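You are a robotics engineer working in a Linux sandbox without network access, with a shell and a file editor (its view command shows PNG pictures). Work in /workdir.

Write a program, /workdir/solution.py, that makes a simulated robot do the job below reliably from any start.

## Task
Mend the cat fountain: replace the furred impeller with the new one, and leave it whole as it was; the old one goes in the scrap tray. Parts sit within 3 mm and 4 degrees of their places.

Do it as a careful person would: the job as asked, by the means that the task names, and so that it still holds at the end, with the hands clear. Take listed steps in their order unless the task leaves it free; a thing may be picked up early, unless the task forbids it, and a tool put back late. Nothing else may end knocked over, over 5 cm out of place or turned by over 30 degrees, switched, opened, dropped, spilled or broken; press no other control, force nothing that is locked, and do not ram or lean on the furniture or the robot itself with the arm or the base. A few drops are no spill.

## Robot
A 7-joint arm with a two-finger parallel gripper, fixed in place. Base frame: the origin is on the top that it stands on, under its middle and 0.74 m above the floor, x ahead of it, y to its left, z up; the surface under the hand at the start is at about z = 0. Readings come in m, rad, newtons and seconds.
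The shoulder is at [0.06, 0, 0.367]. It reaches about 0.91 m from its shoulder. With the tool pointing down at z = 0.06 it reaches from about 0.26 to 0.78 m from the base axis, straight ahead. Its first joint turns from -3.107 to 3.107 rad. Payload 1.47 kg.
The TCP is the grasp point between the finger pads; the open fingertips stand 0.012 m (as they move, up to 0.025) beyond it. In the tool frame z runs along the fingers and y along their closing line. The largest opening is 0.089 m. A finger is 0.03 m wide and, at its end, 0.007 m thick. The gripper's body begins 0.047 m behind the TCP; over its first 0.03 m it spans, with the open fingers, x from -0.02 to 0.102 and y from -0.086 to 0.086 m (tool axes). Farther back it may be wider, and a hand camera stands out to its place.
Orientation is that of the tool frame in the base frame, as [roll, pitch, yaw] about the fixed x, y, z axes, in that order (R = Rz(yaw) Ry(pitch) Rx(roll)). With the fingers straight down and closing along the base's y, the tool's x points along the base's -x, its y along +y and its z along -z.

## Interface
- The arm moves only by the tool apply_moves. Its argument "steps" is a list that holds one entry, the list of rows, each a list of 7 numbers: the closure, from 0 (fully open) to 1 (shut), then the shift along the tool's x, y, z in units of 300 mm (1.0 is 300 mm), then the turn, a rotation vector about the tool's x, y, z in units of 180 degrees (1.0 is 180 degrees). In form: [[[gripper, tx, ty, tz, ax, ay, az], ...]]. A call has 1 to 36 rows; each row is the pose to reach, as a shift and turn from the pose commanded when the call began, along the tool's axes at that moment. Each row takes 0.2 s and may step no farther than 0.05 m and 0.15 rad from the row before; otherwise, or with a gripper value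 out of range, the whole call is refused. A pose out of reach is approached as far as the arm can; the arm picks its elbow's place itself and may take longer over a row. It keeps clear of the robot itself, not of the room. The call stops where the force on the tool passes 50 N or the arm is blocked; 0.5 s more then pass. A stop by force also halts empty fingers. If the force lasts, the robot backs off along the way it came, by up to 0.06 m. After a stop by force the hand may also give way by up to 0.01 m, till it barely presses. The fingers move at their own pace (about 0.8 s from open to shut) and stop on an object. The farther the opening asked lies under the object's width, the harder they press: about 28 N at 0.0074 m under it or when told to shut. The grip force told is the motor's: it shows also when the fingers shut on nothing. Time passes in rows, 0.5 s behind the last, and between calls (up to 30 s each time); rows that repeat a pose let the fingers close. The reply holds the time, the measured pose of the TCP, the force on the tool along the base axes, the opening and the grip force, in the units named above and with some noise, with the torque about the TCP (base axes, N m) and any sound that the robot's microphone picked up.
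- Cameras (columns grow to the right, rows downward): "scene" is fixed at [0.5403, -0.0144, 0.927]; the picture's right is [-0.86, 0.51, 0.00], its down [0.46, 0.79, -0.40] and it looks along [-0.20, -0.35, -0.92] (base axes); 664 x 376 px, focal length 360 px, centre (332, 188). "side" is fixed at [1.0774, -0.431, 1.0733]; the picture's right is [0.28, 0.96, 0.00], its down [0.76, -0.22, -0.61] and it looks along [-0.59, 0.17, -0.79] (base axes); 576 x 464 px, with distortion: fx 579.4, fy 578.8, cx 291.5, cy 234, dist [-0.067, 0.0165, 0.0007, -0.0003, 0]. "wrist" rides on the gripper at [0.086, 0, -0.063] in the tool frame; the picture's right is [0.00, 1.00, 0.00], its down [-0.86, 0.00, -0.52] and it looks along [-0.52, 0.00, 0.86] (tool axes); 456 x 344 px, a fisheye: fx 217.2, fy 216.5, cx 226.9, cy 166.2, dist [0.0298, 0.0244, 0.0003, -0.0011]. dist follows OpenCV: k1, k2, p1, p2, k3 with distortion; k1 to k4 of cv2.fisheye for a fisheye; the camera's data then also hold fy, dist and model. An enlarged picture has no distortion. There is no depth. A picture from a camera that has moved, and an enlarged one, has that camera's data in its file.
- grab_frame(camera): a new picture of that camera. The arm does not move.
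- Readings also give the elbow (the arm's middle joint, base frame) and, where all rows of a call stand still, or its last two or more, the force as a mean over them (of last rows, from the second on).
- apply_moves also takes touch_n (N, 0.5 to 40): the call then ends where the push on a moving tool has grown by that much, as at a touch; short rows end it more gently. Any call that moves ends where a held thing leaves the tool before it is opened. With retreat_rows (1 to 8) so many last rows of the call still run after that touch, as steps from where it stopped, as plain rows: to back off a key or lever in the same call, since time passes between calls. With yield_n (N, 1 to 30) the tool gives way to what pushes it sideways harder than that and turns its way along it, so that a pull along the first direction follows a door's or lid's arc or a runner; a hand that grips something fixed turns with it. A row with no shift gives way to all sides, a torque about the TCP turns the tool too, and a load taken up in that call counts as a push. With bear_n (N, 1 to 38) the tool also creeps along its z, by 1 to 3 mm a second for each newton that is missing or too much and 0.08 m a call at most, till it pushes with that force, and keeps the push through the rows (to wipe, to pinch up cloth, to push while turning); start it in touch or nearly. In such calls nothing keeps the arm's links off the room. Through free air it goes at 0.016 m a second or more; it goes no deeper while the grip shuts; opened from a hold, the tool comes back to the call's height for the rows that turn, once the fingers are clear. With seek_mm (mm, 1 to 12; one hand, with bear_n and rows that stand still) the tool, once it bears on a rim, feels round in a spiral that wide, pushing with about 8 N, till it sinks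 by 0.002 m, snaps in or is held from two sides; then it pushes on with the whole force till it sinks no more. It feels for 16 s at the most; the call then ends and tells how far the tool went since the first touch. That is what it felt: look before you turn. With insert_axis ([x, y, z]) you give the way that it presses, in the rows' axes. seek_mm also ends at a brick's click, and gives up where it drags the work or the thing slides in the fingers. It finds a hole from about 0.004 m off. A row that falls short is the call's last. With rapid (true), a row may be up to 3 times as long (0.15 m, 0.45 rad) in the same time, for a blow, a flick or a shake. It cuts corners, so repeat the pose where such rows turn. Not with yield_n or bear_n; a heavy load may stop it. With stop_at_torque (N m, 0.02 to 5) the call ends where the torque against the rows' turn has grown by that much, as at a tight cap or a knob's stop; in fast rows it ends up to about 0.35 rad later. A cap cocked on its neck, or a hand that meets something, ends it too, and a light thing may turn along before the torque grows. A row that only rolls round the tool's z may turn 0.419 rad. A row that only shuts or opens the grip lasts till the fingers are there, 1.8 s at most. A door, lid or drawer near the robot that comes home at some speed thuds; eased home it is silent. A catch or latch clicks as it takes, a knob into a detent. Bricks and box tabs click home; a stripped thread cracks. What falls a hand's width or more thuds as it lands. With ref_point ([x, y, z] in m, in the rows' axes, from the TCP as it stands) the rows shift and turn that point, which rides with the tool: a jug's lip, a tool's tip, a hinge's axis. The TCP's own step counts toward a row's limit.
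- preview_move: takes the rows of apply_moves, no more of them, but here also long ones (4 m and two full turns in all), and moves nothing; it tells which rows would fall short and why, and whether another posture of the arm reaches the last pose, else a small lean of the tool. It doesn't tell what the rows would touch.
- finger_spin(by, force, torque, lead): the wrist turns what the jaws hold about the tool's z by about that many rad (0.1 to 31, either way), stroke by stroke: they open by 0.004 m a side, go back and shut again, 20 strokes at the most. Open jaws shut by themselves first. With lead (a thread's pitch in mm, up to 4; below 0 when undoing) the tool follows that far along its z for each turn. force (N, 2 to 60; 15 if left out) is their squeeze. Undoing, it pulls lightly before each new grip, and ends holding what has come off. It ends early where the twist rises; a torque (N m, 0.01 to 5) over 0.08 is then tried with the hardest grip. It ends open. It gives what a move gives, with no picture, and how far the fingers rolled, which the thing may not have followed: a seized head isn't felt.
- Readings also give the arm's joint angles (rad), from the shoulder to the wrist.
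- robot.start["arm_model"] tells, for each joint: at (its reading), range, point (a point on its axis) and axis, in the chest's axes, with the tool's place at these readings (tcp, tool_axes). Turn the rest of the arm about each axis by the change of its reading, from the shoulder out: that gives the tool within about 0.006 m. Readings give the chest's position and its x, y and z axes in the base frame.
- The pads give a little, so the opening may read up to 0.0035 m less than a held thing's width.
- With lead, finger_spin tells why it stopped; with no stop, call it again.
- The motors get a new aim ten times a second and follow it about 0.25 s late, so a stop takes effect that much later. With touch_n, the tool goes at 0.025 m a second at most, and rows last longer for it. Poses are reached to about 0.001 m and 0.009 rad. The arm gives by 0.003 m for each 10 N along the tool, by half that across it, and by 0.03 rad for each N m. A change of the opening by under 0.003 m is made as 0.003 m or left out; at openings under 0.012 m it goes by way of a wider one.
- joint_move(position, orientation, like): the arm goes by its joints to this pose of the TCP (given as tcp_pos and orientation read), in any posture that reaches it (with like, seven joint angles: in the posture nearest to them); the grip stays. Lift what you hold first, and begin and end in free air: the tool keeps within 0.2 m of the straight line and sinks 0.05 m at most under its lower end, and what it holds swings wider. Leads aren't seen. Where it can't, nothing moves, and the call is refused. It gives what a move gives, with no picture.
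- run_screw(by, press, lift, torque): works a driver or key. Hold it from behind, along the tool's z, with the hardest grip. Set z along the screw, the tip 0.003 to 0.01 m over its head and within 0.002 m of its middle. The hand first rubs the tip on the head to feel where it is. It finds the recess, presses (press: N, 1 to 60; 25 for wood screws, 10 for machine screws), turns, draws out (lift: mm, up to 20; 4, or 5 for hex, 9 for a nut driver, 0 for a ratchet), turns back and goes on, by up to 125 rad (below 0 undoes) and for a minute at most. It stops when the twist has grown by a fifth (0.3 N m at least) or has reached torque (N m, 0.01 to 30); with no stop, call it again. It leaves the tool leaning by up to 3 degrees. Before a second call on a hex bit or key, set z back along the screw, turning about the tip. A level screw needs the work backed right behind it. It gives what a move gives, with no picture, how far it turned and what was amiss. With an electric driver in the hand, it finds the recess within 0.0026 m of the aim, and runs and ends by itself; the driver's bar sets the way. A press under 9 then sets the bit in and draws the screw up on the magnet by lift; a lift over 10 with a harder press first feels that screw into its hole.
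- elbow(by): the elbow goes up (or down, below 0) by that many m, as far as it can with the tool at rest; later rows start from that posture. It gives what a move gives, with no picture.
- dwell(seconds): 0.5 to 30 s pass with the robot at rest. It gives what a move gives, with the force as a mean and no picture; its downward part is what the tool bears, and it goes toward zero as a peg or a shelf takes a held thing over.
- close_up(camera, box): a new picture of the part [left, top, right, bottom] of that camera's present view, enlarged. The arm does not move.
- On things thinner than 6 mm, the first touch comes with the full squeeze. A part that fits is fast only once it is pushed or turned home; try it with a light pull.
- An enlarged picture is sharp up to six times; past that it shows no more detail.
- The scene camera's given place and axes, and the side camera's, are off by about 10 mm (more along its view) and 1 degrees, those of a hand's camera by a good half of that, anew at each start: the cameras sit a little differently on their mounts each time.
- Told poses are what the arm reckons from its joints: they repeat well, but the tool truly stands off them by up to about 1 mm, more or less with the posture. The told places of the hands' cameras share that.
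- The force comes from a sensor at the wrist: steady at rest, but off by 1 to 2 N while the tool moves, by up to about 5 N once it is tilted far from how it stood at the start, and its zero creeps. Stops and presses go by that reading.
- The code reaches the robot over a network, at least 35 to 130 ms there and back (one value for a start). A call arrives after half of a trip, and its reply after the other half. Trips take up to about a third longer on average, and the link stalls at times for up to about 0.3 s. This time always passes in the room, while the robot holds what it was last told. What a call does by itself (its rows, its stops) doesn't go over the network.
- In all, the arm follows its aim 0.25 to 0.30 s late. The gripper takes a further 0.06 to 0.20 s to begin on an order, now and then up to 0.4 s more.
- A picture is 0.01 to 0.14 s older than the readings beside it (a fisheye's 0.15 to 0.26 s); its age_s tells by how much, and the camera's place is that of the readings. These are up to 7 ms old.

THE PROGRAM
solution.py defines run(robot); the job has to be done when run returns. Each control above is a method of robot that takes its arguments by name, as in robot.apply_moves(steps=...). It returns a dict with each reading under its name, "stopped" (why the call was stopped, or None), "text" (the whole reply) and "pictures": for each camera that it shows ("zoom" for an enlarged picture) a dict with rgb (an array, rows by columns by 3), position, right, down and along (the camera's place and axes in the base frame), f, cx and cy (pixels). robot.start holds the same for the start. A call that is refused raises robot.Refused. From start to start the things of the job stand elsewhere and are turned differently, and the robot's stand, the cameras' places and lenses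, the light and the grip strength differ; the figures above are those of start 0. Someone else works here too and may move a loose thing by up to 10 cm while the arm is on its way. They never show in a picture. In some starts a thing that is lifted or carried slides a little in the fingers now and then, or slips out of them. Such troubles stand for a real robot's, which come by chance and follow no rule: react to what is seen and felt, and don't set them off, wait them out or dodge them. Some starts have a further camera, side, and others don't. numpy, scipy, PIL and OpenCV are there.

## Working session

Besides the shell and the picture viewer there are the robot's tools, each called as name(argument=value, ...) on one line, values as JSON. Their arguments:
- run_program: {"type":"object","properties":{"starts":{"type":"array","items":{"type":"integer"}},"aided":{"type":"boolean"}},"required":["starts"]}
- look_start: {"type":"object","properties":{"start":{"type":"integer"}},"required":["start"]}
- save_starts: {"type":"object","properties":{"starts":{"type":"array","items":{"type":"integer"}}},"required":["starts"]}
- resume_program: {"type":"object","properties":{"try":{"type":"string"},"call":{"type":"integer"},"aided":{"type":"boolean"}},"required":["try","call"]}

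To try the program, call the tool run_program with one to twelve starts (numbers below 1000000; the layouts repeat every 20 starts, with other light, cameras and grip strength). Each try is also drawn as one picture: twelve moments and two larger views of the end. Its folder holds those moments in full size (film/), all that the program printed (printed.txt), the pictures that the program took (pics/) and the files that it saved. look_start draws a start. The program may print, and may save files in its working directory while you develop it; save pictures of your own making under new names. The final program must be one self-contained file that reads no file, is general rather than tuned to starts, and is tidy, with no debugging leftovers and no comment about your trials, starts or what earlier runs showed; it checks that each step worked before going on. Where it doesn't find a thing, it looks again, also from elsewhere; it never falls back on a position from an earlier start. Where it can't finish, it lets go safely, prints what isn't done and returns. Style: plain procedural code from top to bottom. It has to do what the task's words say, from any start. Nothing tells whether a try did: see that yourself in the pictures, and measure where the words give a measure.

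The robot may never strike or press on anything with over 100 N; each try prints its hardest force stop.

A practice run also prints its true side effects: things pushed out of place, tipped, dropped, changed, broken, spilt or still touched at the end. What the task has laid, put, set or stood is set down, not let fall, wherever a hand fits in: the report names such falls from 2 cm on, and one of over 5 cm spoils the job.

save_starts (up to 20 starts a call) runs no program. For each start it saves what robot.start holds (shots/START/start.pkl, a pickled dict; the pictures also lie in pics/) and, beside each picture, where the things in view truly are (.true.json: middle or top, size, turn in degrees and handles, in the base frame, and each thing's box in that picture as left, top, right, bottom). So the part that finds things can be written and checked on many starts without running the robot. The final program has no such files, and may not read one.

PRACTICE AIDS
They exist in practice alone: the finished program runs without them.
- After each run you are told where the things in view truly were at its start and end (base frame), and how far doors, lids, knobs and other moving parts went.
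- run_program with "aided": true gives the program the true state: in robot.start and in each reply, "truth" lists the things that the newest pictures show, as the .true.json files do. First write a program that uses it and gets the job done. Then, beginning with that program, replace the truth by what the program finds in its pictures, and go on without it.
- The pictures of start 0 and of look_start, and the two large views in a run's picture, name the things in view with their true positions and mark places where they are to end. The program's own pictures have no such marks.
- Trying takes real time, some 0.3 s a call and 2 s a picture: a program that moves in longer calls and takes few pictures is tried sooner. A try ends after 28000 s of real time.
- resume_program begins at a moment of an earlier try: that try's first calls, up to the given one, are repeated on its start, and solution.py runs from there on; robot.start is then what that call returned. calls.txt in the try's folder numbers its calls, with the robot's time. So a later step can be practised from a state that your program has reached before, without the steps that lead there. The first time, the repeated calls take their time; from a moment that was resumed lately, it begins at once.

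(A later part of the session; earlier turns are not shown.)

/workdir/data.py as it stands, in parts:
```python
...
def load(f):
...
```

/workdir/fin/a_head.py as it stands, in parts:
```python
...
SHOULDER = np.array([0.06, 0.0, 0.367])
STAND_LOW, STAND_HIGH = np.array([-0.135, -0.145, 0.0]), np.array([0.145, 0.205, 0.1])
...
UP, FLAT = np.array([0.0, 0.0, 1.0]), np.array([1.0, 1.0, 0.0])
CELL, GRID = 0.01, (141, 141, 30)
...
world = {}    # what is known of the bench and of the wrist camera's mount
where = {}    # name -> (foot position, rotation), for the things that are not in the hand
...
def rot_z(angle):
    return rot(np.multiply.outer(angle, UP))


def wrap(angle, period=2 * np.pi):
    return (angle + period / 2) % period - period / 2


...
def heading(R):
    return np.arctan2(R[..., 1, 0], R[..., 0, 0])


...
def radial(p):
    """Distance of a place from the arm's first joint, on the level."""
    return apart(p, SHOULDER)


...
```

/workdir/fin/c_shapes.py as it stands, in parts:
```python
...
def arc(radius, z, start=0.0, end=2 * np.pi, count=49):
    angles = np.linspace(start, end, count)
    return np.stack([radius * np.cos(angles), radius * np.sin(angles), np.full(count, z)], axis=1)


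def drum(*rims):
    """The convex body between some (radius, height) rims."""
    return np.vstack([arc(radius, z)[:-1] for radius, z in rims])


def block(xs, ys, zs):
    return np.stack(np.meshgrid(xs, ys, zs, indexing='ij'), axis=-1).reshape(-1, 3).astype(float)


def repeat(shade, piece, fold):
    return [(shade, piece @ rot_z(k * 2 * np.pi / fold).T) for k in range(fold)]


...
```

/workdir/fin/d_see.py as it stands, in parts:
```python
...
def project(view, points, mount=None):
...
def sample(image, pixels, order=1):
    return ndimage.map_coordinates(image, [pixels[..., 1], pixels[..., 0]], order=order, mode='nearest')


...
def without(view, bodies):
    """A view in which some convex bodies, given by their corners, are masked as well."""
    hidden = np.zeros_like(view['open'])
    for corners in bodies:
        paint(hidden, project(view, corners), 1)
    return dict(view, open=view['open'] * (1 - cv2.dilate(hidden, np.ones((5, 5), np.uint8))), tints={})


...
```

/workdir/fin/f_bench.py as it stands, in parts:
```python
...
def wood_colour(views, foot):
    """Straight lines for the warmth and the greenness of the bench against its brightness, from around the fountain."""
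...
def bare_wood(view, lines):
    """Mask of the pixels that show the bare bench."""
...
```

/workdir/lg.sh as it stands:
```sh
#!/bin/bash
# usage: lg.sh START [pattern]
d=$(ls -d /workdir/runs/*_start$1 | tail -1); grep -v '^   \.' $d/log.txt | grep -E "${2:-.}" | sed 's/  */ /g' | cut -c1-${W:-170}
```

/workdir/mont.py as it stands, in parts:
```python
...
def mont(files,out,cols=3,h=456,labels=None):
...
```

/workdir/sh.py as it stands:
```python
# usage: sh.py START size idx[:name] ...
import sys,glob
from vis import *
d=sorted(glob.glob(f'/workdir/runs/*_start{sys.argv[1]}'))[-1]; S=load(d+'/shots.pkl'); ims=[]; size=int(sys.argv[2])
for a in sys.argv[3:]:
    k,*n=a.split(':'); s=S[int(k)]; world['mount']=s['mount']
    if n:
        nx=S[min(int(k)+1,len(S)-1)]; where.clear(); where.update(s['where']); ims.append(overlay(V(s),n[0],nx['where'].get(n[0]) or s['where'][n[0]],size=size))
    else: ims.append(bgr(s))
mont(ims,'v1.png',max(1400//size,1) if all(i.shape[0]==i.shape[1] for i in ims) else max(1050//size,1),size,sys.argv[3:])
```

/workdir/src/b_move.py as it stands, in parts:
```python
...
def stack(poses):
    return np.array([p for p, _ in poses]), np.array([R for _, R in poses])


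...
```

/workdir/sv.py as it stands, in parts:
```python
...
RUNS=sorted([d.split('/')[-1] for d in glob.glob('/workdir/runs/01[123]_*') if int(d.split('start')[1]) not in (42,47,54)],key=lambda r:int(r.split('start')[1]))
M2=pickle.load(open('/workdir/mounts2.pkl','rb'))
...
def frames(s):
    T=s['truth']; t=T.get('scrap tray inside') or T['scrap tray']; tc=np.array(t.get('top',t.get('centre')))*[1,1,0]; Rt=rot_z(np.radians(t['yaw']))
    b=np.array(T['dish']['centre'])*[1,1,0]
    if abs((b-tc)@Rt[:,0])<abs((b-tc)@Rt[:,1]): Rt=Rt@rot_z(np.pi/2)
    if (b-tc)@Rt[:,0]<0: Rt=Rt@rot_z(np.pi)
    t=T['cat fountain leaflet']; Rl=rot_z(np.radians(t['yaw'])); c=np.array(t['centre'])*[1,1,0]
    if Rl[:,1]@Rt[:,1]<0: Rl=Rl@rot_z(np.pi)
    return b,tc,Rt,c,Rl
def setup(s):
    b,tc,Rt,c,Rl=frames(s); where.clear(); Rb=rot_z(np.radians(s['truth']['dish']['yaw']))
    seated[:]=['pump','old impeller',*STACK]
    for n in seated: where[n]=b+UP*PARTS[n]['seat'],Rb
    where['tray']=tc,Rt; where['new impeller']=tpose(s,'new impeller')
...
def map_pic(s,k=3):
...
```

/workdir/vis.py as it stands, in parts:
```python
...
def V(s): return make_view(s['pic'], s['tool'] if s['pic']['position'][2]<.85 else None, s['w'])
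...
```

run_program(starts=[100,101,102,103,104,105,106,107,108,109], aided=true)

```text
start 100: the program ran to its end; ended at 1114 s after 603 calls; force stops 7, the hardest at 73 N; side effects: pressed on the robot itself with the arm or base; picture: runs/016_start100/film.png
truly, at the start (base frame, m): fountain basin middle [0.496, -0.318, 0.036], turned 74.0 degrees; new impeller middle [0.636, -0.213, 0.014], turned 44.0 degrees; drinking dish middle [0.496, -0.318, 0.079], turned 74.0 degrees; flower spout middle [0.496, -0.318, 0.108], turned 74.0 degrees; scrap tray inside top [0.226, -0.113, 0.004], turned -45.0 degrees; jade cutting middle [0.41, -0.043, 0.094], turned -27.0 degrees; scrap tray middle [0.226, -0.113, 0.011], turned 135.0 degrees; cat fountain leaflet middle [0.297, -0.47, 0.133], turned 132.0 degrees
truly, at the end (base frame, m): fountain basin middle [0.496, -0.318, 0.036], turned 74.0 degrees; new impeller middle [0.636, -0.213, 0.014], turned 44.0 degrees; filter carrier middle [0.337, -0.219, 0.029], turned 54.0 degrees; carbon filter middle [0.276, -0.211, 0.011], turned 59.0 degrees; drinking dish middle [0.697, -0.357, 0.013], turned 80.0 degrees; flower spout middle [0.537, -0.477, 0.016], turned 81.0 degrees; pump cover middle [0.496, -0.318, 0.064], turned 74.0 degrees; scrap tray inside top [0.142, -0.06, 0.004], turned -121.0 degrees; cedar ring middle [0.057, -0.226, 0.008], turned -136.0 degrees
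Stopped: the carrier does not get to the bench. Not done: carrier to the bench, cover to the bench, old impeller to the tray, new impeller to the seat, cover to the seat, carrier to the seat, filter to the seat, dish to the seat, spout to the seat
t 1114 {'AGAIN': 12, 'search': 51}

start 101: the program ran to its end; ended at 421 s after 224 calls; force stops 12, the hardest at 104 N; side effects: garden cutting1 tipped; garden cutting1 was pushed out of place; picture: runs/016_start101/film.png
truly, at the start (base frame, m): fountain basin middle [0.462, -0.353, 0.036], turned 130.0 degrees; new impeller middle [0.581, -0.535, 0.014], turned 120.0 degrees; drinking dish middle [0.462, -0.353, 0.079], turned 130.0 degrees; flower spout middle [0.462, -0.353, 0.108], turned 130.0 degrees; scrap tray inside top [0.191, -0.219, 0.004], turned -45.0 degrees; jade cutting middle [0.375, -0.149, 0.094], turned -27.0 degrees; cat fountain leaflet middle [0.187, -0.553, 0.133], turned 133.0 degrees; scrap tray middle [0.191, -0.219, 0.011], turned 135.0 degrees
truly, at the end (base frame, m): fountain basin middle [0.462, -0.353, 0.036], turned 130.0 degrees; new impeller middle [0.581, -0.535, 0.014], turned 120.0 degrees; filter carrier middle [0.462, -0.353, 0.065], turned 130.0 degrees; carbon filter middle [0.462, -0.353, 0.064], turned 130.0 degrees; drinking dish middle [0.309, -0.479, 0.013], turned 128.0 degrees; flower spout middle [0.242, -0.135, 0.016], turned -9.0 degrees; pump cover middle [0.462, -0.353, 0.064], turned 130.0 degrees; scrap tray inside top [0.191, -0.219, 0.004], turned -45.0 degrees; cat fountain leaflet middle [0.115, -0.587, 0.133], turned 128.0 degrees
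Stopped: the dish does not get to the bench. Not done: dish to the bench, filter to the bench, carrier to the bench, cover to the bench, old impeller to the tray, new impeller to the seat, cover to the seat, carrier to the seat, filter to the seat, dish to the seat, spout to the seat
t 421 {'AGAIN': 15, 'search': 5}

start 102: the program ran to its end; ended at 466 s after 317 calls; force stops 0; side effects: none; picture: runs/016_start102/film.png
truly, at the start (base frame, m): fountain basin middle [0.173, -0.491, 0.036], turned 59.0 degrees; new impeller middle [0.205, -0.655, 0.014], turned -109.0 degrees; drinking dish middle [0.173, -0.491, 0.079], turned 59.0 degrees; flower spout middle [0.173, -0.491, 0.108], turned 59.0 degrees; scrap tray inside top [0.08, -0.19, 0.004], turned -90.0 degrees; jade cutting middle [0.26, -0.27, 0.094], turned -72.0 degrees; scrap tray middle [0.08, -0.19, 0.011], turned 90.0 degrees; cat fountain leaflet middle [-0.121, -0.576, 0.133], turned 96.0 degrees
truly, at the end (base frame, m): fountain basin middle [0.171, -0.492, 0.036], turned 59.0 degrees; new impeller middle [0.171, -0.492, 0.028], turned -59.0 degrees; drinking dish middle [0.17, -0.492, 0.079], turned 59.0 degrees; flower spout middle [0.171, -0.492, 0.108], turned 58.0 degrees; furred impeller middle [0.08, -0.19, 0.018], turned 30.0 degrees; scrap tray inside top [0.08, -0.19, 0.004], turned -90.0 degrees; jade cutting middle [0.26, -0.27, 0.094], turned -72.0 degrees; cat fountain leaflet middle [-0.121, -0.576, 0.133], turned 96.0 degrees
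t 466 {'PUSH': 1, 'SEEK': 1, 'search': 2}

start 103: the program ran to its end; ended at 473 s after 326 calls; force stops 0; side effects: none; picture: runs/016_start103/film.png
truly, at the start (base frame, m): fountain basin middle [0.485, -0.378, 0.036], turned -172.0 degrees; new impeller middle [0.58, -0.578, 0.014], turned -168.0 degrees; drinking dish middle [0.485, -0.378, 0.079], turned -172.0 degrees; flower spout middle [0.485, -0.378, 0.108], turned -172.0 degrees; scrap tray inside top [0.191, -0.148, 0.004], turned -45.0 degrees; cat fountain leaflet middle [0.206, -0.455, 0.133], turned 137.0 degrees; cedar ring middle [0.021, -0.262, 0.008], turned -136.0 degrees; scrap tray middle [0.191, -0.148, 0.011], turned 135.0 degrees
truly, at the end (base frame, m): fountain basin middle [0.485, -0.378, 0.036], turned -172.0 degrees; new impeller middle [0.486, -0.378, 0.028], turned -111.0 degrees; drinking dish middle [0.485, -0.379, 0.079], turned -173.0 degrees; flower spout middle [0.485, -0.379, 0.108], turned -173.0 degrees; furred impeller middle [0.192, -0.15, 0.018], turned -164.0 degrees; scrap tray inside top [0.191, -0.148, 0.004], turned -45.0 degrees; cat fountain leaflet middle [0.206, -0.455, 0.133], turned 137.0 degrees
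t 473 {'PUSH': 3, 'search': 2}

start 104: the program ran to its end; ended at 538 s after 338 calls; force stops 0; side effects: none; picture: runs/016_start104/film.png
truly, at the start (base frame, m): fountain basin middle [0.428, 0.099, 0.036], turned 13.0 degrees; new impeller middle [0.307, -0.094, 0.014], turned -26.0 degrees; drinking dish middle [0.428, 0.099, 0.079], turned 13.0 degrees; flower spout middle [0.428, 0.099, 0.108], turned 13.0 degrees; scrap tray inside top [0.76, 0.12, 0.004], turned 180.0 degrees; cat fountain leaflet middle [0.448, 0.36, 0.133], turned -9.0 degrees
truly, at the end (base frame, m): fountain basin middle [0.422, 0.098, 0.036], turned 13.0 degrees; new impeller middle [0.422, 0.098, 0.028], turned 4.0 degrees; drinking dish middle [0.423, 0.098, 0.079], turned 13.0 degrees; flower spout middle [0.422, 0.098, 0.108], turned 14.0 degrees; furred impeller middle [0.761, 0.121, 0.018], turned 29.0 degrees; scrap tray inside top [0.76, 0.12, 0.004], turned 180.0 degrees; cat fountain leaflet middle [0.448, 0.36, 0.133], turned -9.0 degrees
t 538 {'PUSH': 4, 'SEEK': 1, 'search': 5}

start 105: the program ran to its end; ended at 492 s after 338 calls; force stops 0; side effects: none; picture: runs/016_start105/film.png
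truly, at the start (base frame, m): fountain basin middle [0.175, -0.526, 0.036], turned 40.0 degrees; new impeller middle [0.258, -0.734, 0.014], turned 120.0 degrees; drinking dish middle [0.175, -0.526, 0.079], turned 40.0 degrees; flower spout middle [0.175, -0.526, 0.108], turned 40.0 degrees; scrap tray inside top [0.08, -0.19, 0.004], turned -90.0 degrees; jade cutting middle [0.26, -0.27, 0.094], turned -73.0 degrees; cat fountain leaflet middle [-0.185, -0.498, 0.133], turned 101.0 degrees; scrap tray middle [0.08, -0.19, 0.011], turned 90.0 degrees; cedar ring middle [-0.12, -0.15, 0.008], turned 179.0 degrees
truly, at the end (base frame, m): fountain basin middle [0.176, -0.525, 0.036], turned 40.0 degrees; new impeller middle [0.176, -0.526, 0.028], turned 158.0 degrees; drinking dish middle [0.175, -0.526, 0.079], turned 40.0 degrees; flower spout middle [0.176, -0.526, 0.108], turned 40.0 degrees; furred impeller middle [0.081, -0.188, 0.018], turned 31.0 degrees; scrap tray inside top [0.08, -0.19, 0.004], turned -90.0 degrees; jade cutting middle [0.26, -0.27, 0.094], turned -73.0 degrees
t 492 {'PUSH': 1, 'search': 2}

start 106: the program ran to its end; ended at 16 s after 11 calls; force stops 0; side effects: none; picture: runs/016_start106/film.png
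truly, at the start (base frame, m): fountain basin middle [0.443, -0.317, 0.036], turned 147.0 degrees; new impeller middle [0.613, -0.142, 0.014], turned 110.0 degrees; drinking dish middle [0.443, -0.317, 0.079], turned 147.0 degrees; flower spout middle [0.443, -0.317, 0.108], turned 147.0 degrees; scrap tray inside top [0.191, -0.078, 0.004], turned -45.0 degrees; cat fountain leaflet middle [0.267, -0.481, 0.133], turned 133.0 degrees
truly, at the end (base frame, m): fountain basin middle [0.443, -0.317, 0.036], turned 147.0 degrees; new impeller middle [0.613, -0.142, 0.014], turned 110.0 degrees; drinking dish middle [0.443, -0.317, 0.079], turned 147.0 degrees; flower spout middle [0.443, -0.317, 0.108], turned 147.0 degrees; scrap tray inside top [0.191, -0.078, 0.004], turned -45.0 degrees; cat fountain leaflet middle [0.267, -0.481, 0.133], turned 133.0 degrees
Stopped: the fountain was not found. Not done: spout to the bench, dish to the bench, filter to the bench, carrier to the bench, cover to the bench, old impeller to the tray, new impeller to the seat, cover to the seat, carrier to the seat, filter to the seat, dish to the seat, spout to the seat
t 16 {}

start 107: the program ran to its end; ended at 465 s after 321 calls; force stops 0; side effects: none; picture: runs/016_start107/film.png
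truly, at the start (base frame, m): fountain basin middle [0.363, 0.381, 0.036], turned -146.0 degrees; new impeller middle [0.414, 0.701, 0.014], turned -163.0 degrees; drinking dish middle [0.363, 0.381, 0.079], turned -146.0 degrees; flower spout middle [0.363, 0.381, 0.108], turned -146.0 degrees; scrap tray inside top [0.184, 0.156, 0.004], turned 45.0 degrees; cat fountain leaflet middle [0.541, 0.111, 0.133], turned -133.0 degrees; cedar ring middle [0.297, -0.014, 0.008], turned -46.0 degrees; scrap tray middle [0.184, 0.156, 0.011], turned -135.0 degrees
truly, at the end (base frame, m): fountain basin middle [0.364, 0.381, 0.036], turned -146.0 degrees; new impeller middle [0.364, 0.381, 0.028], turned 94.0 degrees; drinking dish middle [0.364, 0.382, 0.079], turned -146.0 degrees; flower spout middle [0.364, 0.381, 0.108], turned -147.0 degrees; furred impeller middle [0.2, 0.171, 0.018], turned -135.0 degrees; scrap tray inside top [0.184, 0.156, 0.004], turned 45.0 degrees; jade cutting middle [0.114, 0.339, 0.094], turned 62.0 degrees
t 465 {'PUSH': 1, 'SEEK': 1, 'search': 3}

start 108: the program ran to its end; ended at 15 s after 11 calls; force stops 0; side effects: none; picture: runs/016_start108/film.png
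truly, at the start (base frame, m): fountain basin middle [0.121, -0.569, 0.036], turned 70.0 degrees; new impeller middle [0.333, -0.626, 0.014], turned -17.0 degrees; drinking dish middle [0.121, -0.569, 0.079], turned 70.0 degrees; flower spout middle [0.121, -0.569, 0.108], turned 70.0 degrees; scrap tray inside top [0.08, -0.19, 0.004], turned -90.0 degrees; cat fountain leaflet middle [-0.141, -0.5, 0.133], turned 80.0 degrees; jade cutting middle [0.26, -0.27, 0.094], turned -73.0 degrees; scrap tray middle [0.08, -0.19, 0.011], turned 90.0 degrees
truly, at the end (base frame, m): fountain basin middle [0.121, -0.569, 0.036], turned 70.0 degrees; new impeller middle [0.333, -0.626, 0.014], turned -17.0 degrees; drinking dish middle [0.121, -0.569, 0.079], turned 70.0 degrees; flower spout middle [0.121, -0.569, 0.108], turned 70.0 degrees; scrap tray inside top [0.08, -0.19, 0.004], turned -90.0 degrees; cat fountain leaflet middle [-0.141, -0.5, 0.133], turned 80.0 degrees
Stopped: the fountain was not found. Not done: spout to the bench, dish to the bench, filter to the bench, carrier to the bench, cover to the bench, old impeller to the tray, new impeller to the seat, cover to the seat, carrier to the seat, filter to the seat, dish to the seat, spout to the seat
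t 15 {}

start 109: the program ran to its end; ended at 464 s after 329 calls; force stops 0; side effects: none; picture: runs/016_start109/film.png
truly, at the start (base frame, m): fountain basin middle [0.363, -0.611, 0.036], turned 154.0 degrees; new impeller middle [0.377, -0.339, 0.014], turned -35.0 degrees; drinking dish middle [0.363, -0.611, 0.079], turned 154.0 degrees; flower spout middle [0.363, -0.611, 0.108], turned 154.0 degrees; scrap tray inside top [0.085, -0.325, 0.004], turned -45.0 degrees; jade cutting middle [0.269, -0.255, 0.094], turned -27.0 degrees
truly, at the end (base frame, m): fountain basin middle [0.364, -0.612, 0.036], turned 154.0 degrees; new impeller middle [0.364, -0.612, 0.028], turned -147.0 degrees; drinking dish middle [0.364, -0.613, 0.079], turned 154.0 degrees; flower spout middle [0.363, -0.613, 0.108], turned 155.0 degrees; furred impeller middle [0.085, -0.325, 0.018], turned 104.0 degrees; scrap tray inside top [0.085, -0.325, 0.004], turned -45.0 degrees; jade cutting middle [0.269, -0.255, 0.094], turned -27.0 degrees; cat fountain leaflet middle [0.113, -0.711, 0.133], turned 140.0 degrees
t 464 {'PUSH': 3, 'search': 2}
```

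```bash
cd /workdir; ./lg.sh 106; ./lg.sh 108; echo; ./lg.sh 101 | sed -n 1,48p | grep -v "^.*travel level.*short 0.000"
```

```text
[8.1 #0] fountain [-0.151 0.142 0.066] sup 0.14
[8.1 #0] fountain [-0.193 0.031 0.066] sup 0.19
[8.1 #0] fountain [-0.074 0.102 0.066] sup 0.05
[8.1 #0] fountain [-0.012 0.229 0.066] sup 0.21
[11.7 #1] fountain [-0.167 -0.028 0.066] sup 0.19
[11.7 #1] fountain [-0.111 0.057 0.066] sup 0.04
[11.7 #1] fountain [-0.091 0.187 0.066] sup 0.22
[11.7 #1] fountain [-0.175 -0.054 0.066] sup 0.22
[16.0 #2] fountain [-0.023 0.184 0.066] sup 0.12
[16.0 #2] fountain [-0.27 0.116 0.066] sup 0.02
[16.0 #2] fountain [-0.145 0.124 0.066] sup 0.20
[16.0 #2] fountain [0.065 0.223 0.066] sup 0.20
[6.7 #0] fountain [0.028 0.17 0.066] sup 0.07
[6.7 #0] fountain [-0.26 0.19 0.066] sup 0.00
[6.7 #0] fountain [-0.18 0.228 0.066] sup 0.00
[6.7 #0] fountain [0.134 0.16 0.066] sup 0.09
[10.4 #1] fountain [-0.311 0.082 0.066] sup 0.00
[10.4 #1] fountain [-0.087 0.205 0.066] sup 0.00
[10.4 #1] fountain [-0.217 0.089 0.066] sup 0.00
[10.4 #1] fountain [-0.019 0.249 0.066] sup 0.00
[14.8 #2] fountain [0.106 0.204 0.066] sup 0.00
[14.8 #2] fountain [0.239 0.216 0.066] sup 0.00
[14.8 #2] fountain [0.303 0.186 0.066] sup 0.00
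[14.8 #2] fountain [-0.032 0.173 0.066] sup 0.13

[7.5 #0] fountain [-0.103 0.163 0.066] sup 0.09
[7.5 #0] fountain [ 0.449 -0.392 0.067] sup 0.08
[7.5 #0] fountain [0.007 0.072 0.066] sup 0.06
[7.5 #0] fountain [ 0.299 -0.018 0.066] sup 0.11
[11.2 #1] fountain [ 0.473 -0.357 0.066] sup 0.72
[47.1 #11] CALIB [ 1.2 10.8 7.4 1.3 1.9 -1.7] sup 0.78 ERR [0.6 -0.7 0.1] yaw 0 tilt 1/0
[58.9 #13] search tray [ 0.192 -0.224 0.011] best 0.88 ERR [-0.6 -0.1 -0.8] yaw 0 tilt 0/0
[70.6 #15] search new impeller [ 0.582 -0.539 0.014] best 0.69 ERR [-0.3 -0.2 2.7] yaw 0 tilt 2/0
[84.0 #15] plan spout bench cost 13.32 lean 0.10 [-0.038 -0.654 0. ] tilt 0.0
[84.0 #15] travel level 0.316 short 0.010
[94.3 #16] confirm spout sup 0.98 moved [-1.2 -0.3 0. ] ERR [-0.8 -0.9 -0.5] yaw 0 tilt 0/0
[94.3 #16] plan spout bench cost 13.19 lean 0.10 [-0.038 -0.654 0. ] tilt 0.0
[105.7 #17] confirm spout sup 0.98 moved [0.1 0.2 0. ] ERR [-0.6 -0.7 -0.5] yaw 0 tilt 0/0
[110.9 #18] confirm spout sup 0.91 moved [-0.2 0. 0. ] ERR [-0.8 -0.7 -0.5] yaw 0 tilt 0/0
[114.3 #18] travel level 0.347 short 0.013
[120.0 #18] AGAIN spout bench the arm did not get through
[120.0 #18] travel level 0.357 short 0.010
[138.0 #19] in hand spout sup 0.98 slid [ 0.2 -0.3 -0. ] [0.5 0.1 0.4] ERR [0.7 0.9 -0.4] yaw -0 tilt 1/1
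[144.7 #19] SET spout bench -0.0002
[160.9 #19] travel level 0.320 short 0.004
[180.2 #23] search spout [ 0.247 -0.139 0.04 ] best 0.66 ERR [0.7 -2.3 18.4] yaw -1 tilt 171/0
[180.2 #23] plan spout bench cost 23.51 lean 2.34 [ 0.322 -0.254 0.02 ] tilt 1.4
[180.2 #23] travel level 0.123 short 0.060
[187.9 #23] AGAIN spout bench the arm did not get through
[197.3 #23] travel level 0.320 short 0.005
[216.5 #27] search spout [ 0.248 -0.137 0.04 ] best 0.69 ERR [0.8 -2.3 18.1] yaw -1 tilt 170/0
[216.5 #27] plan spout bench cost 23.76 lean 2.34 [ 0.322 -0.254 0.02 ] tilt 1.4
[216.5 #27] travel level 0.113 short 0.061
[224.9 #28] confirm spout sup 0.61 moved [-1.8 3. 0.6] ERR [0.5 -1.4 18.5] yaw -1 tilt 180/0
[224.9 #28] plan spout bench cost 23.21 lean 2.08 [ 0.302 -0.274 0.02 ] tilt 1.4
[224.9 #28] travel level 0.145 short 0.048
[232.1 #28] AGAIN spout bench the arm did not get through
[238.8 #28] travel level 0.320 short 0.005
[258.1 #32] search spout [ 0.247 -0.141 0.04 ] best 0.74 ERR [1.2 -2.0 2.5] yaw -0 tilt 2/0
```

```bash
cd /workdir && python sh.py 106 260 0 1 2 && cp v1.png a.png && python sh.py 108 260 0 1 2 && python -c "
import cv2,numpy as np
cv2.imwrite('v1.png',np.vstack([cv2.imread('a.png'),cv2.imread('v1.png')]))"
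```

```text
(no output)
```

View /workdir/v1.png

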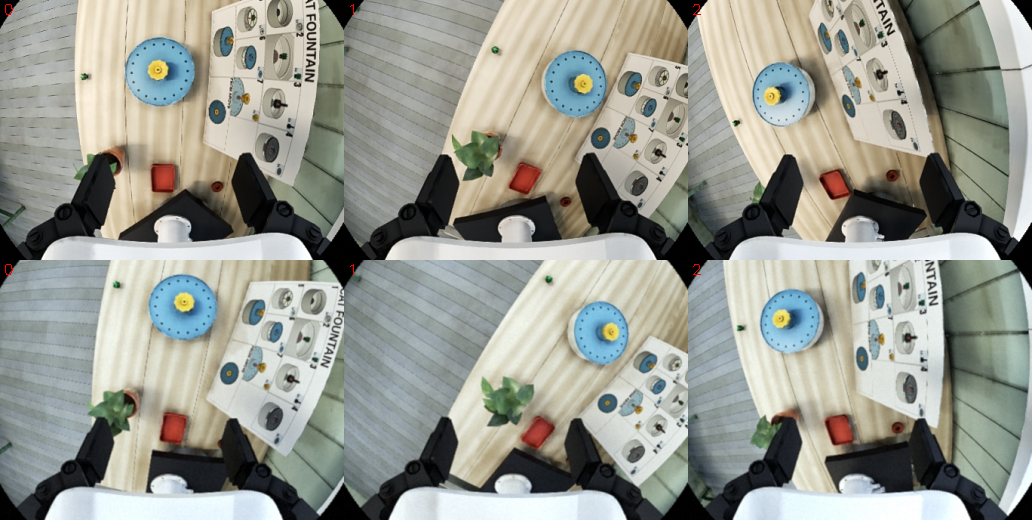

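```bash
cd /workdir && cat > t_world.py <<'E'
import os,sys; os.environ['VIS']='a_head c_shapes d_see f_bench'
from sv import *
ims=[]
for st in sys.argv[1:]:
    d=sorted(glob.glob(f'/workdir/runs/*_start{st}'))[-1]; S=load(d+'/shots.pkl'); world.update(pickle.load(open(d+'/world.pkl','rb')))
    s=[s for s in S if 'tray' in s['where'] and 'new impeller' in s['where']][0]; setup(s); ims.append(map_pic(s,2))
mont(ims,'v1.png',5,270,sys.argv[1:])
E
python t_world.py 100 101 102 103 104 105 107 109; cp v1.png v2.png; python sh.py 101 260 6 7 8 9 10 11; ./lg.sh 100 | sed -n '/DONE dish/,$p' | grep -v "travel level.*short 0.000" | head -30
```

```text
[151.3 #23] DONE dish bench ERR [-0.5 -0.8 0.0] yaw 0 tilt 0/0
[151.3 #23] plan filter bench cost 1.50 lean 0.10 [ 0.336 -0.218 0. ] tilt 0.0
[155.2 #24] confirm filter sup 0.93 moved [-0.1 0. -0.1] ERR [-0.5 -0.3 -0.1] yaw -0 tilt 0/0
[159.9 #25] confirm filter sup 0.83 moved [ 0.4 -0.1 -0. ] ERR [-0.1 -0.5 -0.0] yaw -0 tilt 0/0
[173.3 #26] in hand filter sup 0.91 slid [-0. 1. 0.6] [ 0.2 -0.2 0.3] ERR [-1.4 -0.2 -1.2] yaw -0 tilt 0/0
[180.0 #26] SET filter bench -0.0006
[183.2 #27] confirm filter sup 0.94 moved [-0.3 -0.1 -0.2] ERR [-1.4 -0.7 -0.2] yaw -0 tilt 0/0
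[183.2 #27] DONE filter bench ERR [-1.4 -0.7 0.0] yaw -0 tilt 0/0
[183.2 #27] plan carrier bench cost 2.26 lean 0.10 [ 0.336 -0.219 0.022] tilt 0.0
[186.8 #28] confirm carrier sup 0.95 moved [-0.6 -0.1 -0. ] ERR [-0.8 -0.5 -0.0] yaw -0 tilt 0/0
[191.6 #29] confirm carrier sup 0.92 moved [ 0.4 -0.1 -0.1] ERR [-0.4 -0.7 -0.1] yaw -0 tilt 0/0
[203.7 #29] AGAIN carrier bench the arm did not get through
[205.2 #30] in hand carrier sup 0.45 slid [0. 0. 0.] [0. 0. 0.] ERR [-0.7 0.2 13.7] yaw 2 tilt 0/0
[212.1 #30] SET carrier bench -0.0010
[235.7 #34] search carrier [ 0.085 -0.088 0.111] best 0.21 ERR [-282.6 108.4 37.7] yaw 6 tilt 55/11
[248.5 #36] search carrier [ 0.17 -0.133 0.111] best 0.21 ERR [-282.6 108.4 37.7] yaw 6 tilt 55/11
[257.8 #38] search carrier [ 0.51 -0.343 0.051] best 0.21 ERR [-282.6 108.4 37.7] yaw 6 tilt 55/11
[269.3 #40] search carrier [ 0.085 -0.163 0.051] best 0.25 ERR [-278.6 79.3 68.1] yaw 6 tilt 55/11
[299.7 #48] search carrier [ 0.46 -0.768 0.099] best 0.11 ERR [64.4 -577.7 77.6] yaw -1 tilt 62/11
[299.7 #48] travel level 0.310 short 0.114
[307.5 #48] AGAIN carrier bench the arm did not get through
[333.3 #52] search carrier [ 0.105 -0.093 0.111] best 0.27 ERR [-268.8 119.9 37.2] yaw -0 tilt 75/11
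[342.3 #54] search carrier [ 0.185 -0.148 0.111] best 0.27 ERR [-268.8 119.9 37.2] yaw -0 tilt 75/11
[351.3 #56] search carrier [ 0.51 -0.343 0.051] best 0.27 ERR [-268.8 119.9 37.2] yaw -0 tilt 75/11
[362.3 #58] search carrier [ 0.085 -0.138 0.027] best 0.27 ERR [-268.8 119.9 37.2] yaw -0 tilt 75/11
[389.7 #66] search carrier [ 0.47 -0.768 0.111] best 0.14 ERR [111.3 -583.6 42.7] yaw 2 tilt 71/11
[389.7 #66] travel level 0.314 short 0.115
[397.5 #66] AGAIN carrier bench the arm did not get through
[423.1 #70] search carrier [ 0.1 -0.093 0.111] best 0.19 ERR [-276.1 85.2 64.2] yaw 4 tilt 55/11
[432.1 #72] search carrier [ 0.18 -0.148 0.111] best 0.24 ERR [-188.2 52.1 109.2] yaw -5 tilt 70/11
```

View /workdir/v2.png

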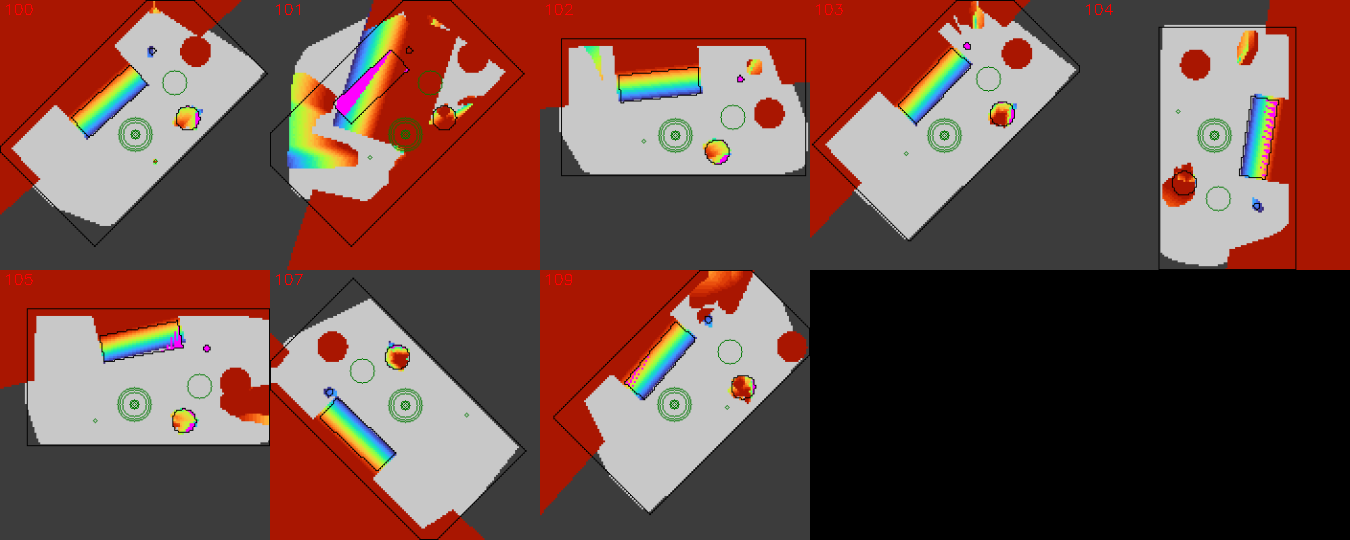

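View /workdir/v1.png

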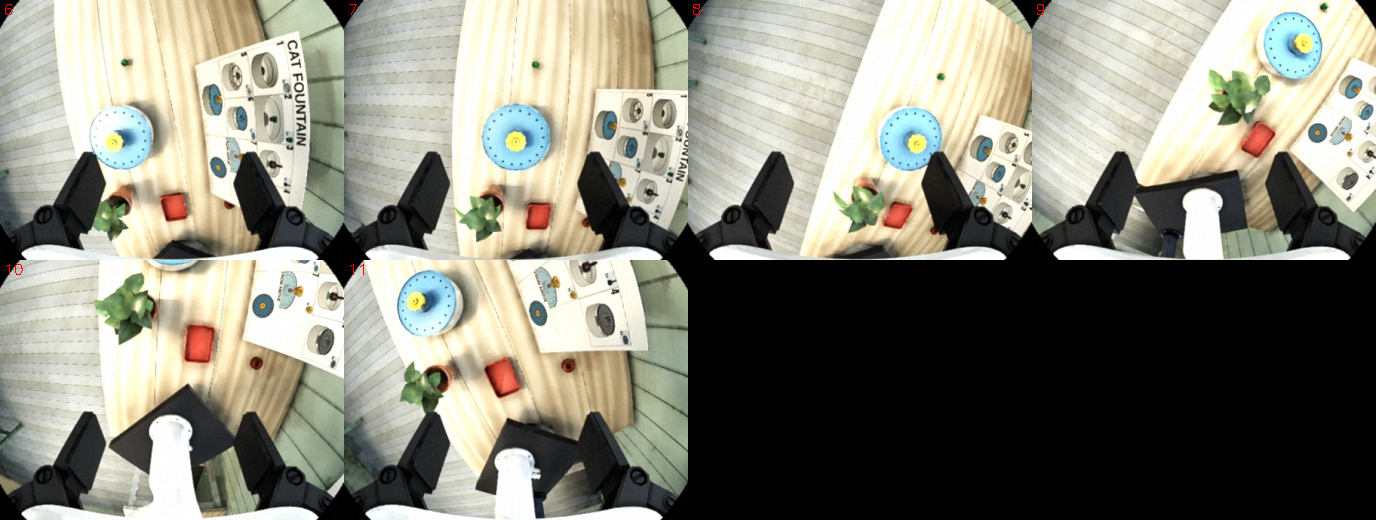

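```bash
cd /workdir && cat > sv2.py <<'E'
import os; os.environ.setdefault('VIS','a_head c_shapes d_see f_bench')
from sv import *
def all_surveys():
    """(tag, truth shot, six overview shots, mount) of every run, cached"""
    C=pickle.load(open('/workdir/surv.pkl','rb')) if os.path.exists('/workdir/surv.pkl') else {}
    n=len(C)
    for r in RUNS:
        t=r.split('start')[1]
        if t not in C:
            S=load(r); C[t]=(S[-1]['truth'],S[-6:],np.array(M2[r] if r in M2 else M2[int(t)]))
    for d in sorted(glob.glob('/workdir/runs/*_start*')):
        t=d.split('start')[1]
        if int(d.split('/')[-1][:3])<15 or t in C or not os.path.exists(d+'/shots.pkl'): continue
        S=load(d+'/shots.pkl'); k=[i for i,s in enumerate(S) if 'pump' in s['where']]
        if k and S[0]['truth']:
            T=dict(S[k[0]]['truth'])
            if all(x in T for x in('cat fountain leaflet','new impeller','scrap tray inside')): C[t]=(T,S[k[0]-6:k[0]],S[k[0]]['mount'])
    if len(C)>n: pickle.dump(C,open('/workdir/surv.pkl','wb'))
    return C
def use(c):
    T,S,m=c; world['mount']=m; s=dict(truth=T); setup(s); return s,[V(x) for x in S]
E
cat > t1.py <<'E'
from sv2 import *
C=all_surveys(); print(list(C))
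s,W=use(C['101']); lines=wood_colour(W,where['pump'][0]); print(lines)
ims=[]
for v in W:
    m=bare_wood(v,lines); im=v['rgb'][...,::-1].copy(); im[m>0]=im[m>0]*.6+[0,0,100]; ims.append(im)
mont(ims,'v1.png',3,300)
for t,c in C.items():
    s,W=use(c); ring=where['pump'][0]*FLAT+arc(.13,0,count=100); px=np.vstack([v['rgb'][tuple(np.clip(project(v,ring).round().astype(int),0,[455,343]).T[::-1])] for v in W[:3]])
    print(t,np.median(px,0),end=' ')
E
python t1.py
```

```text
['40', '41', '43', '44', '45', '46', '48', '49', '50', '51', '52', '53', '55', '56', '57', '58', '59', '21', '42', '47', '54', '100', '101', '102', '103', '104', '105', '107', '109']
[[ 1.06908183 -0.62728373]
 [-0.17100896  0.11093763]]
40 [153.5 141.5 131. ] 41 [200.  187.  162.5] 43 [213. 198. 172.] 44 [174. 161. 143.] 45 [186. 174. 154.] 46 [177.5 169.  153.5] 48 [201.  189.  169.5] 49 [198. 178. 154.] 50 [175.5 160.  140. ] 51 [179. 162. 141.] 52 [178. 158. 131.] 53 [200.  185.  160.5] 55 [197.  185.  169.5] 56 [226.  213.5 184. ] 57 [186. 171. 153.] 58 [195.5 183.5 163. ] 59 [168. 157. 130.] 21 [217.  211.5 191.5] 42 [162.  167.5 158.5] 47 [210. 193. 164.] 54 [217. 212. 196.] 100 [164.  150.5 131. ] 101 [253.  252.  222.5] 102 [193. 175. 158.] 103 [222.5 217.5 198. ] 104 [190.  178.5 163. ] 105 [187. 181. 160.] 107 [161. 160. 150.] 109 [169.5 157.5 140. ] 
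```

View /workdir/v1.png

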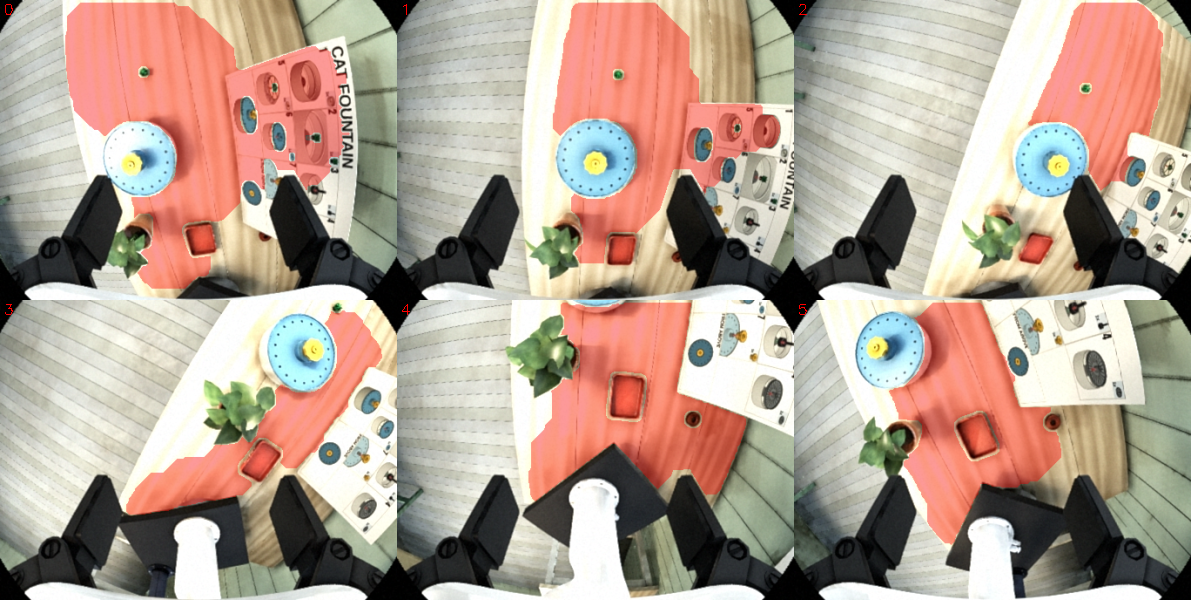

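```bash
cd /workdir && cat > t_leaf.py <<'E'
from sv2 import *
import time
C=all_surveys()
LEAFLET_WIDTH, LEAFLET_HEIGHT, LEAFLET_SLOPE = 0.42, 0.266, 0.55
def find_leaflet(views, middle):
    points = block(*[np.arange(-0.55, 0.55, CELL)] * 2, np.arange(0.025, 0.25, CELL))
    prints = []
    for view in views:
        pixels, grey = project(view, middle + points), view['log'][..., 1]
        detail = np.tanh(8 * (cv2.GaussianBlur(grey, (0, 0), 2) - cv2.GaussianBlur(grey, (0, 0), 6)))
        prints.append(sample(detail, pixels) * sample(view['open'], pixels, 0))
    agreement = np.sum(prints, axis=0) ** 2 - np.sum(np.square(prints), axis=0)
    strong = np.abs(agreement) > 1
    points, agreement, best = points[strong], np.sign(agreement[strong]) * np.abs(agreement[strong]) ** 0.5, (0.0, None)
    sc=[]
    for R in rot_z(np.arange(0, 2 * np.pi, 0.02)):
        x, y, z = (points @ R).T
        bins = np.round(np.stack([x + z * LEAFLET_SLOPE, y]) / 0.005).astype(int) + 200
        votes = np.bincount(bins[0] * 400 + bins[1], agreement, 400 ** 2).reshape(400, 400)
        score = cv2.blur(votes, (80, 3)) - cv2.blur(votes, (80, 13))
        sc.append(score.max())
        if score.max() > best[0]:
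            foot = (np.array([*np.unravel_index(score.argmax(), score.shape), 200]) - 200) * 0.005
            best = (score.max(), (middle + R @ foot, R))
    sc=np.array(sc); far=np.abs(wrap((np.arange(len(sc))-sc.argmax())*.02))>.3
    return best[1],sc.max(),sc[far].max(),len(points)
for k,(t,c) in enumerate(C.items()):
    s,W=use(c); b,tc,Rt,cc,Rl=frames(s); t0=time.time()
    (f,R),a,a2,n=find_leaflet(W,b); e=(f-cc)@Rl
    print(t,'yaw %.2f along %.3f foot %.3f  %.2f/%.2f'%(wrap(heading(R)-heading(Rl)-np.pi/2),e[0],e[1]-.097,a,a2),end='\n' if k%2 else ' | ')
print(time.time()-t0,n)
E
python t_leaf.py
```

```text
40 yaw -0.01 along -0.037 foot -0.002  4.00/2.05 | 41 yaw -0.03 along -0.021 foot 0.002  2.22/1.69
43 yaw -0.00 along -0.009 foot -0.000  3.46/1.62 | 44 yaw -1.44 along 0.305 foot 0.249  4.27/3.39
45 yaw 1.39 along -0.379 foot 0.156  4.18/1.88 | 46 yaw 0.01 along -0.024 foot 0.003  3.85/1.85
48 yaw 1.75 along -0.436 foot -0.044  2.87/2.55 | 49 yaw 0.67 along -0.454 foot 0.345  2.60/2.06
50 yaw -0.01 along -0.028 foot -0.001  3.51/2.83 | 51 yaw 0.00 along -0.014 foot 0.002  3.08/2.15
52 yaw 0.84 along -0.485 foot 0.282  2.49/2.08 | 53 yaw 2.37 along -0.565 foot 0.185  2.97/2.00
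55 yaw 2.62 along -0.591 foot -0.024  2.91/2.32 | 56 yaw 1.10 along -0.704 foot -0.077  2.49/1.74
57 yaw 1.65 along -0.544 foot -0.117  2.72/1.83 | 58 yaw 2.51 along -0.539 foot 0.108  3.32/2.59
59 yaw -1.71 along 0.424 foot 0.177  3.44/2.63 | 21 yaw 2.37 along -0.454 foot 0.234  2.16/2.04
42 yaw 1.50 along -0.485 foot 0.011  3.70/2.39 | 47 yaw 2.31 along -0.263 foot 0.308  3.25/3.00
54 yaw 3.09 along 0.441 foot 0.006  3.26/2.12 | 100 yaw -0.01 along -0.032 foot -0.002  4.21/2.29
101 yaw 2.39 along -0.450 foot 0.235  2.39/1.67 | 102 yaw 1.48 along -0.489 foot 0.015  3.03/2.61
103 yaw -0.00 along -0.009 foot -0.000  3.61/1.70 | 104 yaw -1.44 along 0.310 foot 0.249  6.27/3.01
105 yaw 1.41 along -0.363 foot 0.230  3.24/2.14 | 107 yaw 2.31 along -0.310 foot 0.359  3.04/2.23
109 yaw 0.69 along -0.456 foot 0.347  2.87/1.98 | 0.43927788734436035 35174
```

```bash
cd /workdir && cat > t_leaf.py <<'E'
from sv2 import *
import time,sys
C=all_surveys()
LEAFLET_WIDTH, LEAFLET_HEIGHT, LEAFLET_SLOPE = 0.42, 0.266, 0.55
s1,s2,gain=map(float,sys.argv[1:4])
def find_leaflet(views, middle):
    points = block(*[np.arange(-0.55, 0.55, 0.007)] * 2, np.arange(0.025, 0.25, 0.007))
    prints = []
    for view in views:
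        pixels, grey = project(view, middle + points), view['log'][..., 1]
        detail = np.tanh(gain * (cv2.GaussianBlur(grey, (0, 0), s1) - cv2.GaussianBlur(grey, (0, 0), s2)))
        prints.append(sample(detail * cv2.erode(view['open'], np.ones((7, 7))), pixels,0))
    agreement = np.sum(prints, axis=0) ** 2 - np.sum(np.square(prints), axis=0)
    strong = (np.abs(agreement) > 1) & (radial(middle + points) > 0.2)
    points, agreement, best = points[strong], np.sign(agreement[strong]) * np.abs(agreement[strong]) ** 0.5, (0.0, None)
    sc=[]
    for R in rot_z(np.arange(0, 2 * np.pi, 0.02)):
        x, y, z = (points @ R).T
        bins = np.round(np.stack([x + z * LEAFLET_SLOPE, y]) / 0.005).astype(int) + 200
        votes = np.bincount(bins[0] * 400 + bins[1], agreement, 400 ** 2).reshape(400, 400)[:185]
        score = cv2.blur(np.tanh((cv2.blur(votes, (10, 3)) - cv2.blur(votes, (10, 11)))/6),(76,1))
        sc.append(score.max())
        if score.max() > best[0]:
            foot = (np.array([*np.unravel_index(score.argmax(), score.shape), 200]) - 200) * 0.005
            best = (score.max(), (middle + R @ foot, R))
    sc=np.array(sc); far=np.abs(wrap((np.arange(len(sc))-sc.argmax())*.02))>.3
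    return best[1],sc.max(),sc[far].max(),len(points)
out=[]
for k,(t,c) in enumerate(C.items()):
    s,W=use(c); b,tc,Rt,cc,Rl=frames(s); t0=time.time()
    known=[b+drum((.095,0),(.095,.08)),block(*zip(STAND_LOW-.01,STAND_HIGH+.01)),SHOULDER*FLAT+drum((.08,0),(.08,.4))]
    for v in W: v['open'][int(v['cy']+.64*v['f']):]=0
    (f,R),a,a2,n=find_leaflet([without(v,known) for v in W],b); e=(f-cc)@Rl
    out.append((wrap(heading(R)-heading(Rl)-np.pi/2),e[0],e[1]-.097,a,a/a2))
o=np.array(out); ok=np.abs(o[:,0])<.1
print(sys.argv[1:],'bad',[t for t,g in zip(C,ok) if not g],'min',o[ok].min(0).round(3),'max',o[ok].max(0).round(3),'mean',o[ok].mean(0).round(3),'%.1fs'%(time.time()-t0),n)
E
(python t_leaf.py 2 6 8; python t_leaf.py 1.5 3 15) & (python t_leaf.py 2 4 12;python t_leaf.py 1.2 2.4 15); wait
```

```text
['2', '4', '12'] bad [] min [-0.035 -0.055 -0.003  0.506  1.99 ] max [0.029 0.052 0.004 0.902 3.966] mean [-5.000e-03 -1.900e-02  1.000e-03  7.180e-01  3.081e+00] 1.7s 52578
['2', '6', '8'] bad [] min [-0.051 -0.06  -0.003  0.459  1.857] max [0.029 0.052 0.004 0.9   3.678] mean [-6.000e-03 -2.200e-02  1.000e-03  6.830e-01  2.645e+00] 2.1s 67257
['1.2', '2.4', '15'] bad [] min [-0.035 -0.055 -0.003  0.627  2.818] max [1.500e-02 4.600e-02 4.000e-03 9.020e-01 5.198e+00] mean [-2.000e-03 -1.400e-02 -0.000e+00  7.790e-01  4.218e+00] 1.8s 41548
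['1.5', '3', '15'] bad [] min [-0.035 -0.055 -0.003  0.633  2.376] max [2.900e-02 5.200e-02 4.000e-03 9.230e-01 4.534e+00] mean [-2.000e-03 -1.800e-02  0.000e+00  7.940e-01  3.605e+00] 0.6s 52882
```

```bash
cd /workdir && python - <<'E'
s=open('t_leaf.py').read()
s=s.replace("score = cv2.blur(np.tanh((cv2.blur(votes, (10, 3)) - cv2.blur(votes, (10, 11)))/6),(76,1))","score = cv2.blur(np.tanh((cv2.blur(votes, (10, 3)) - cv2.blur(votes, (10, 11)))/4),(76,1))")
s=s.replace("best = (score.max(), (middle + R @ foot, R))","best = (score.max(), (middle + R @ foot, R)); global prof; prof=cv2.blur(votes,(2,3))[np.unravel_index(score.argmax(), score.shape)[0]]-cv2.blur(votes,(2,11))[np.unravel_index(score.argmax(), score.shape)[0]]")
s=s.replace("    out.append(","    y=(np.arange(400)-200)*.005-(cc-b)@R[:,1]; P.append(np.interp(np.arange(-.35,.35,.001),y,prof)); out.append(")
s=s.replace("out=[]","out=[];P=[]")
s+="\nim=np.repeat(np.clip(np.array(P)*15+60,0,255).astype(np.uint8),10,0); im=cv2.cvtColor(im,cv2.COLOR_GRAY2BGR); im[:,[140,560]]=(0,0,255); cv2.imwrite('v1.png',im)"
open('t_leaf2.py','w').write(s)
E
python t_leaf2.py 1.2 2.4 15
```

```text
['1.2', '2.4', '15'] bad [] min [-0.035 -0.055 -0.003  0.759  2.752] max [1.500e-02 4.600e-02 4.000e-03 9.650e-01 4.337e+00] mean [-2.000e-03 -1.200e-02 -1.000e-03  8.900e-01  3.569e+00] 0.7s 41548
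```

View /workdir/v1.png

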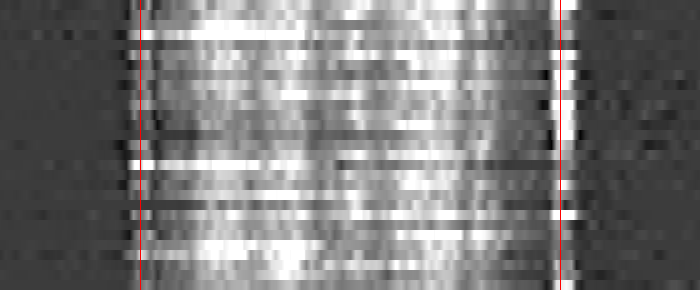

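```bash
cd /workdir && sed -i 's|np.tanh((cv2.blur(votes, (10, 3)) - cv2.blur(votes, (10, 11)))/6),(76,1))|np.tanh((cv2.blur(votes, (3, 3)) - cv2.blur(votes, (3, 11)))/float(sys.argv[4])),(87,1))|; s|0.02))\([:]\)|0.015))\1|; s|\*.02))>.3|*.015))>.3|' t_leaf.py && (python t_leaf.py 1.2 2.4 15 4 & python t_leaf.py 1.2 2.4 15 8; wait)
```

```text
['1.2', '2.4', '15', '8'] bad [] min [-3.50e-02 -1.20e-02 -2.00e-03  4.38e-01  2.76e+00] max [1.500e-02 1.200e-02 3.000e-03 7.510e-01 5.903e+00] mean [-1.000e-03 -4.000e-03 -0.000e+00  6.190e-01  4.704e+00] 1.1s 41548
['1.2', '2.4', '15', '4'] bad [] min [-0.035 -0.031 -0.004  0.647  2.819] max [2.300e-02 1.200e-02 3.000e-03 9.210e-01 4.456e+00] mean [ 1.000e-03 -4.000e-03 -0.000e+00  8.220e-01  3.739e+00] 0.9s 41548
```

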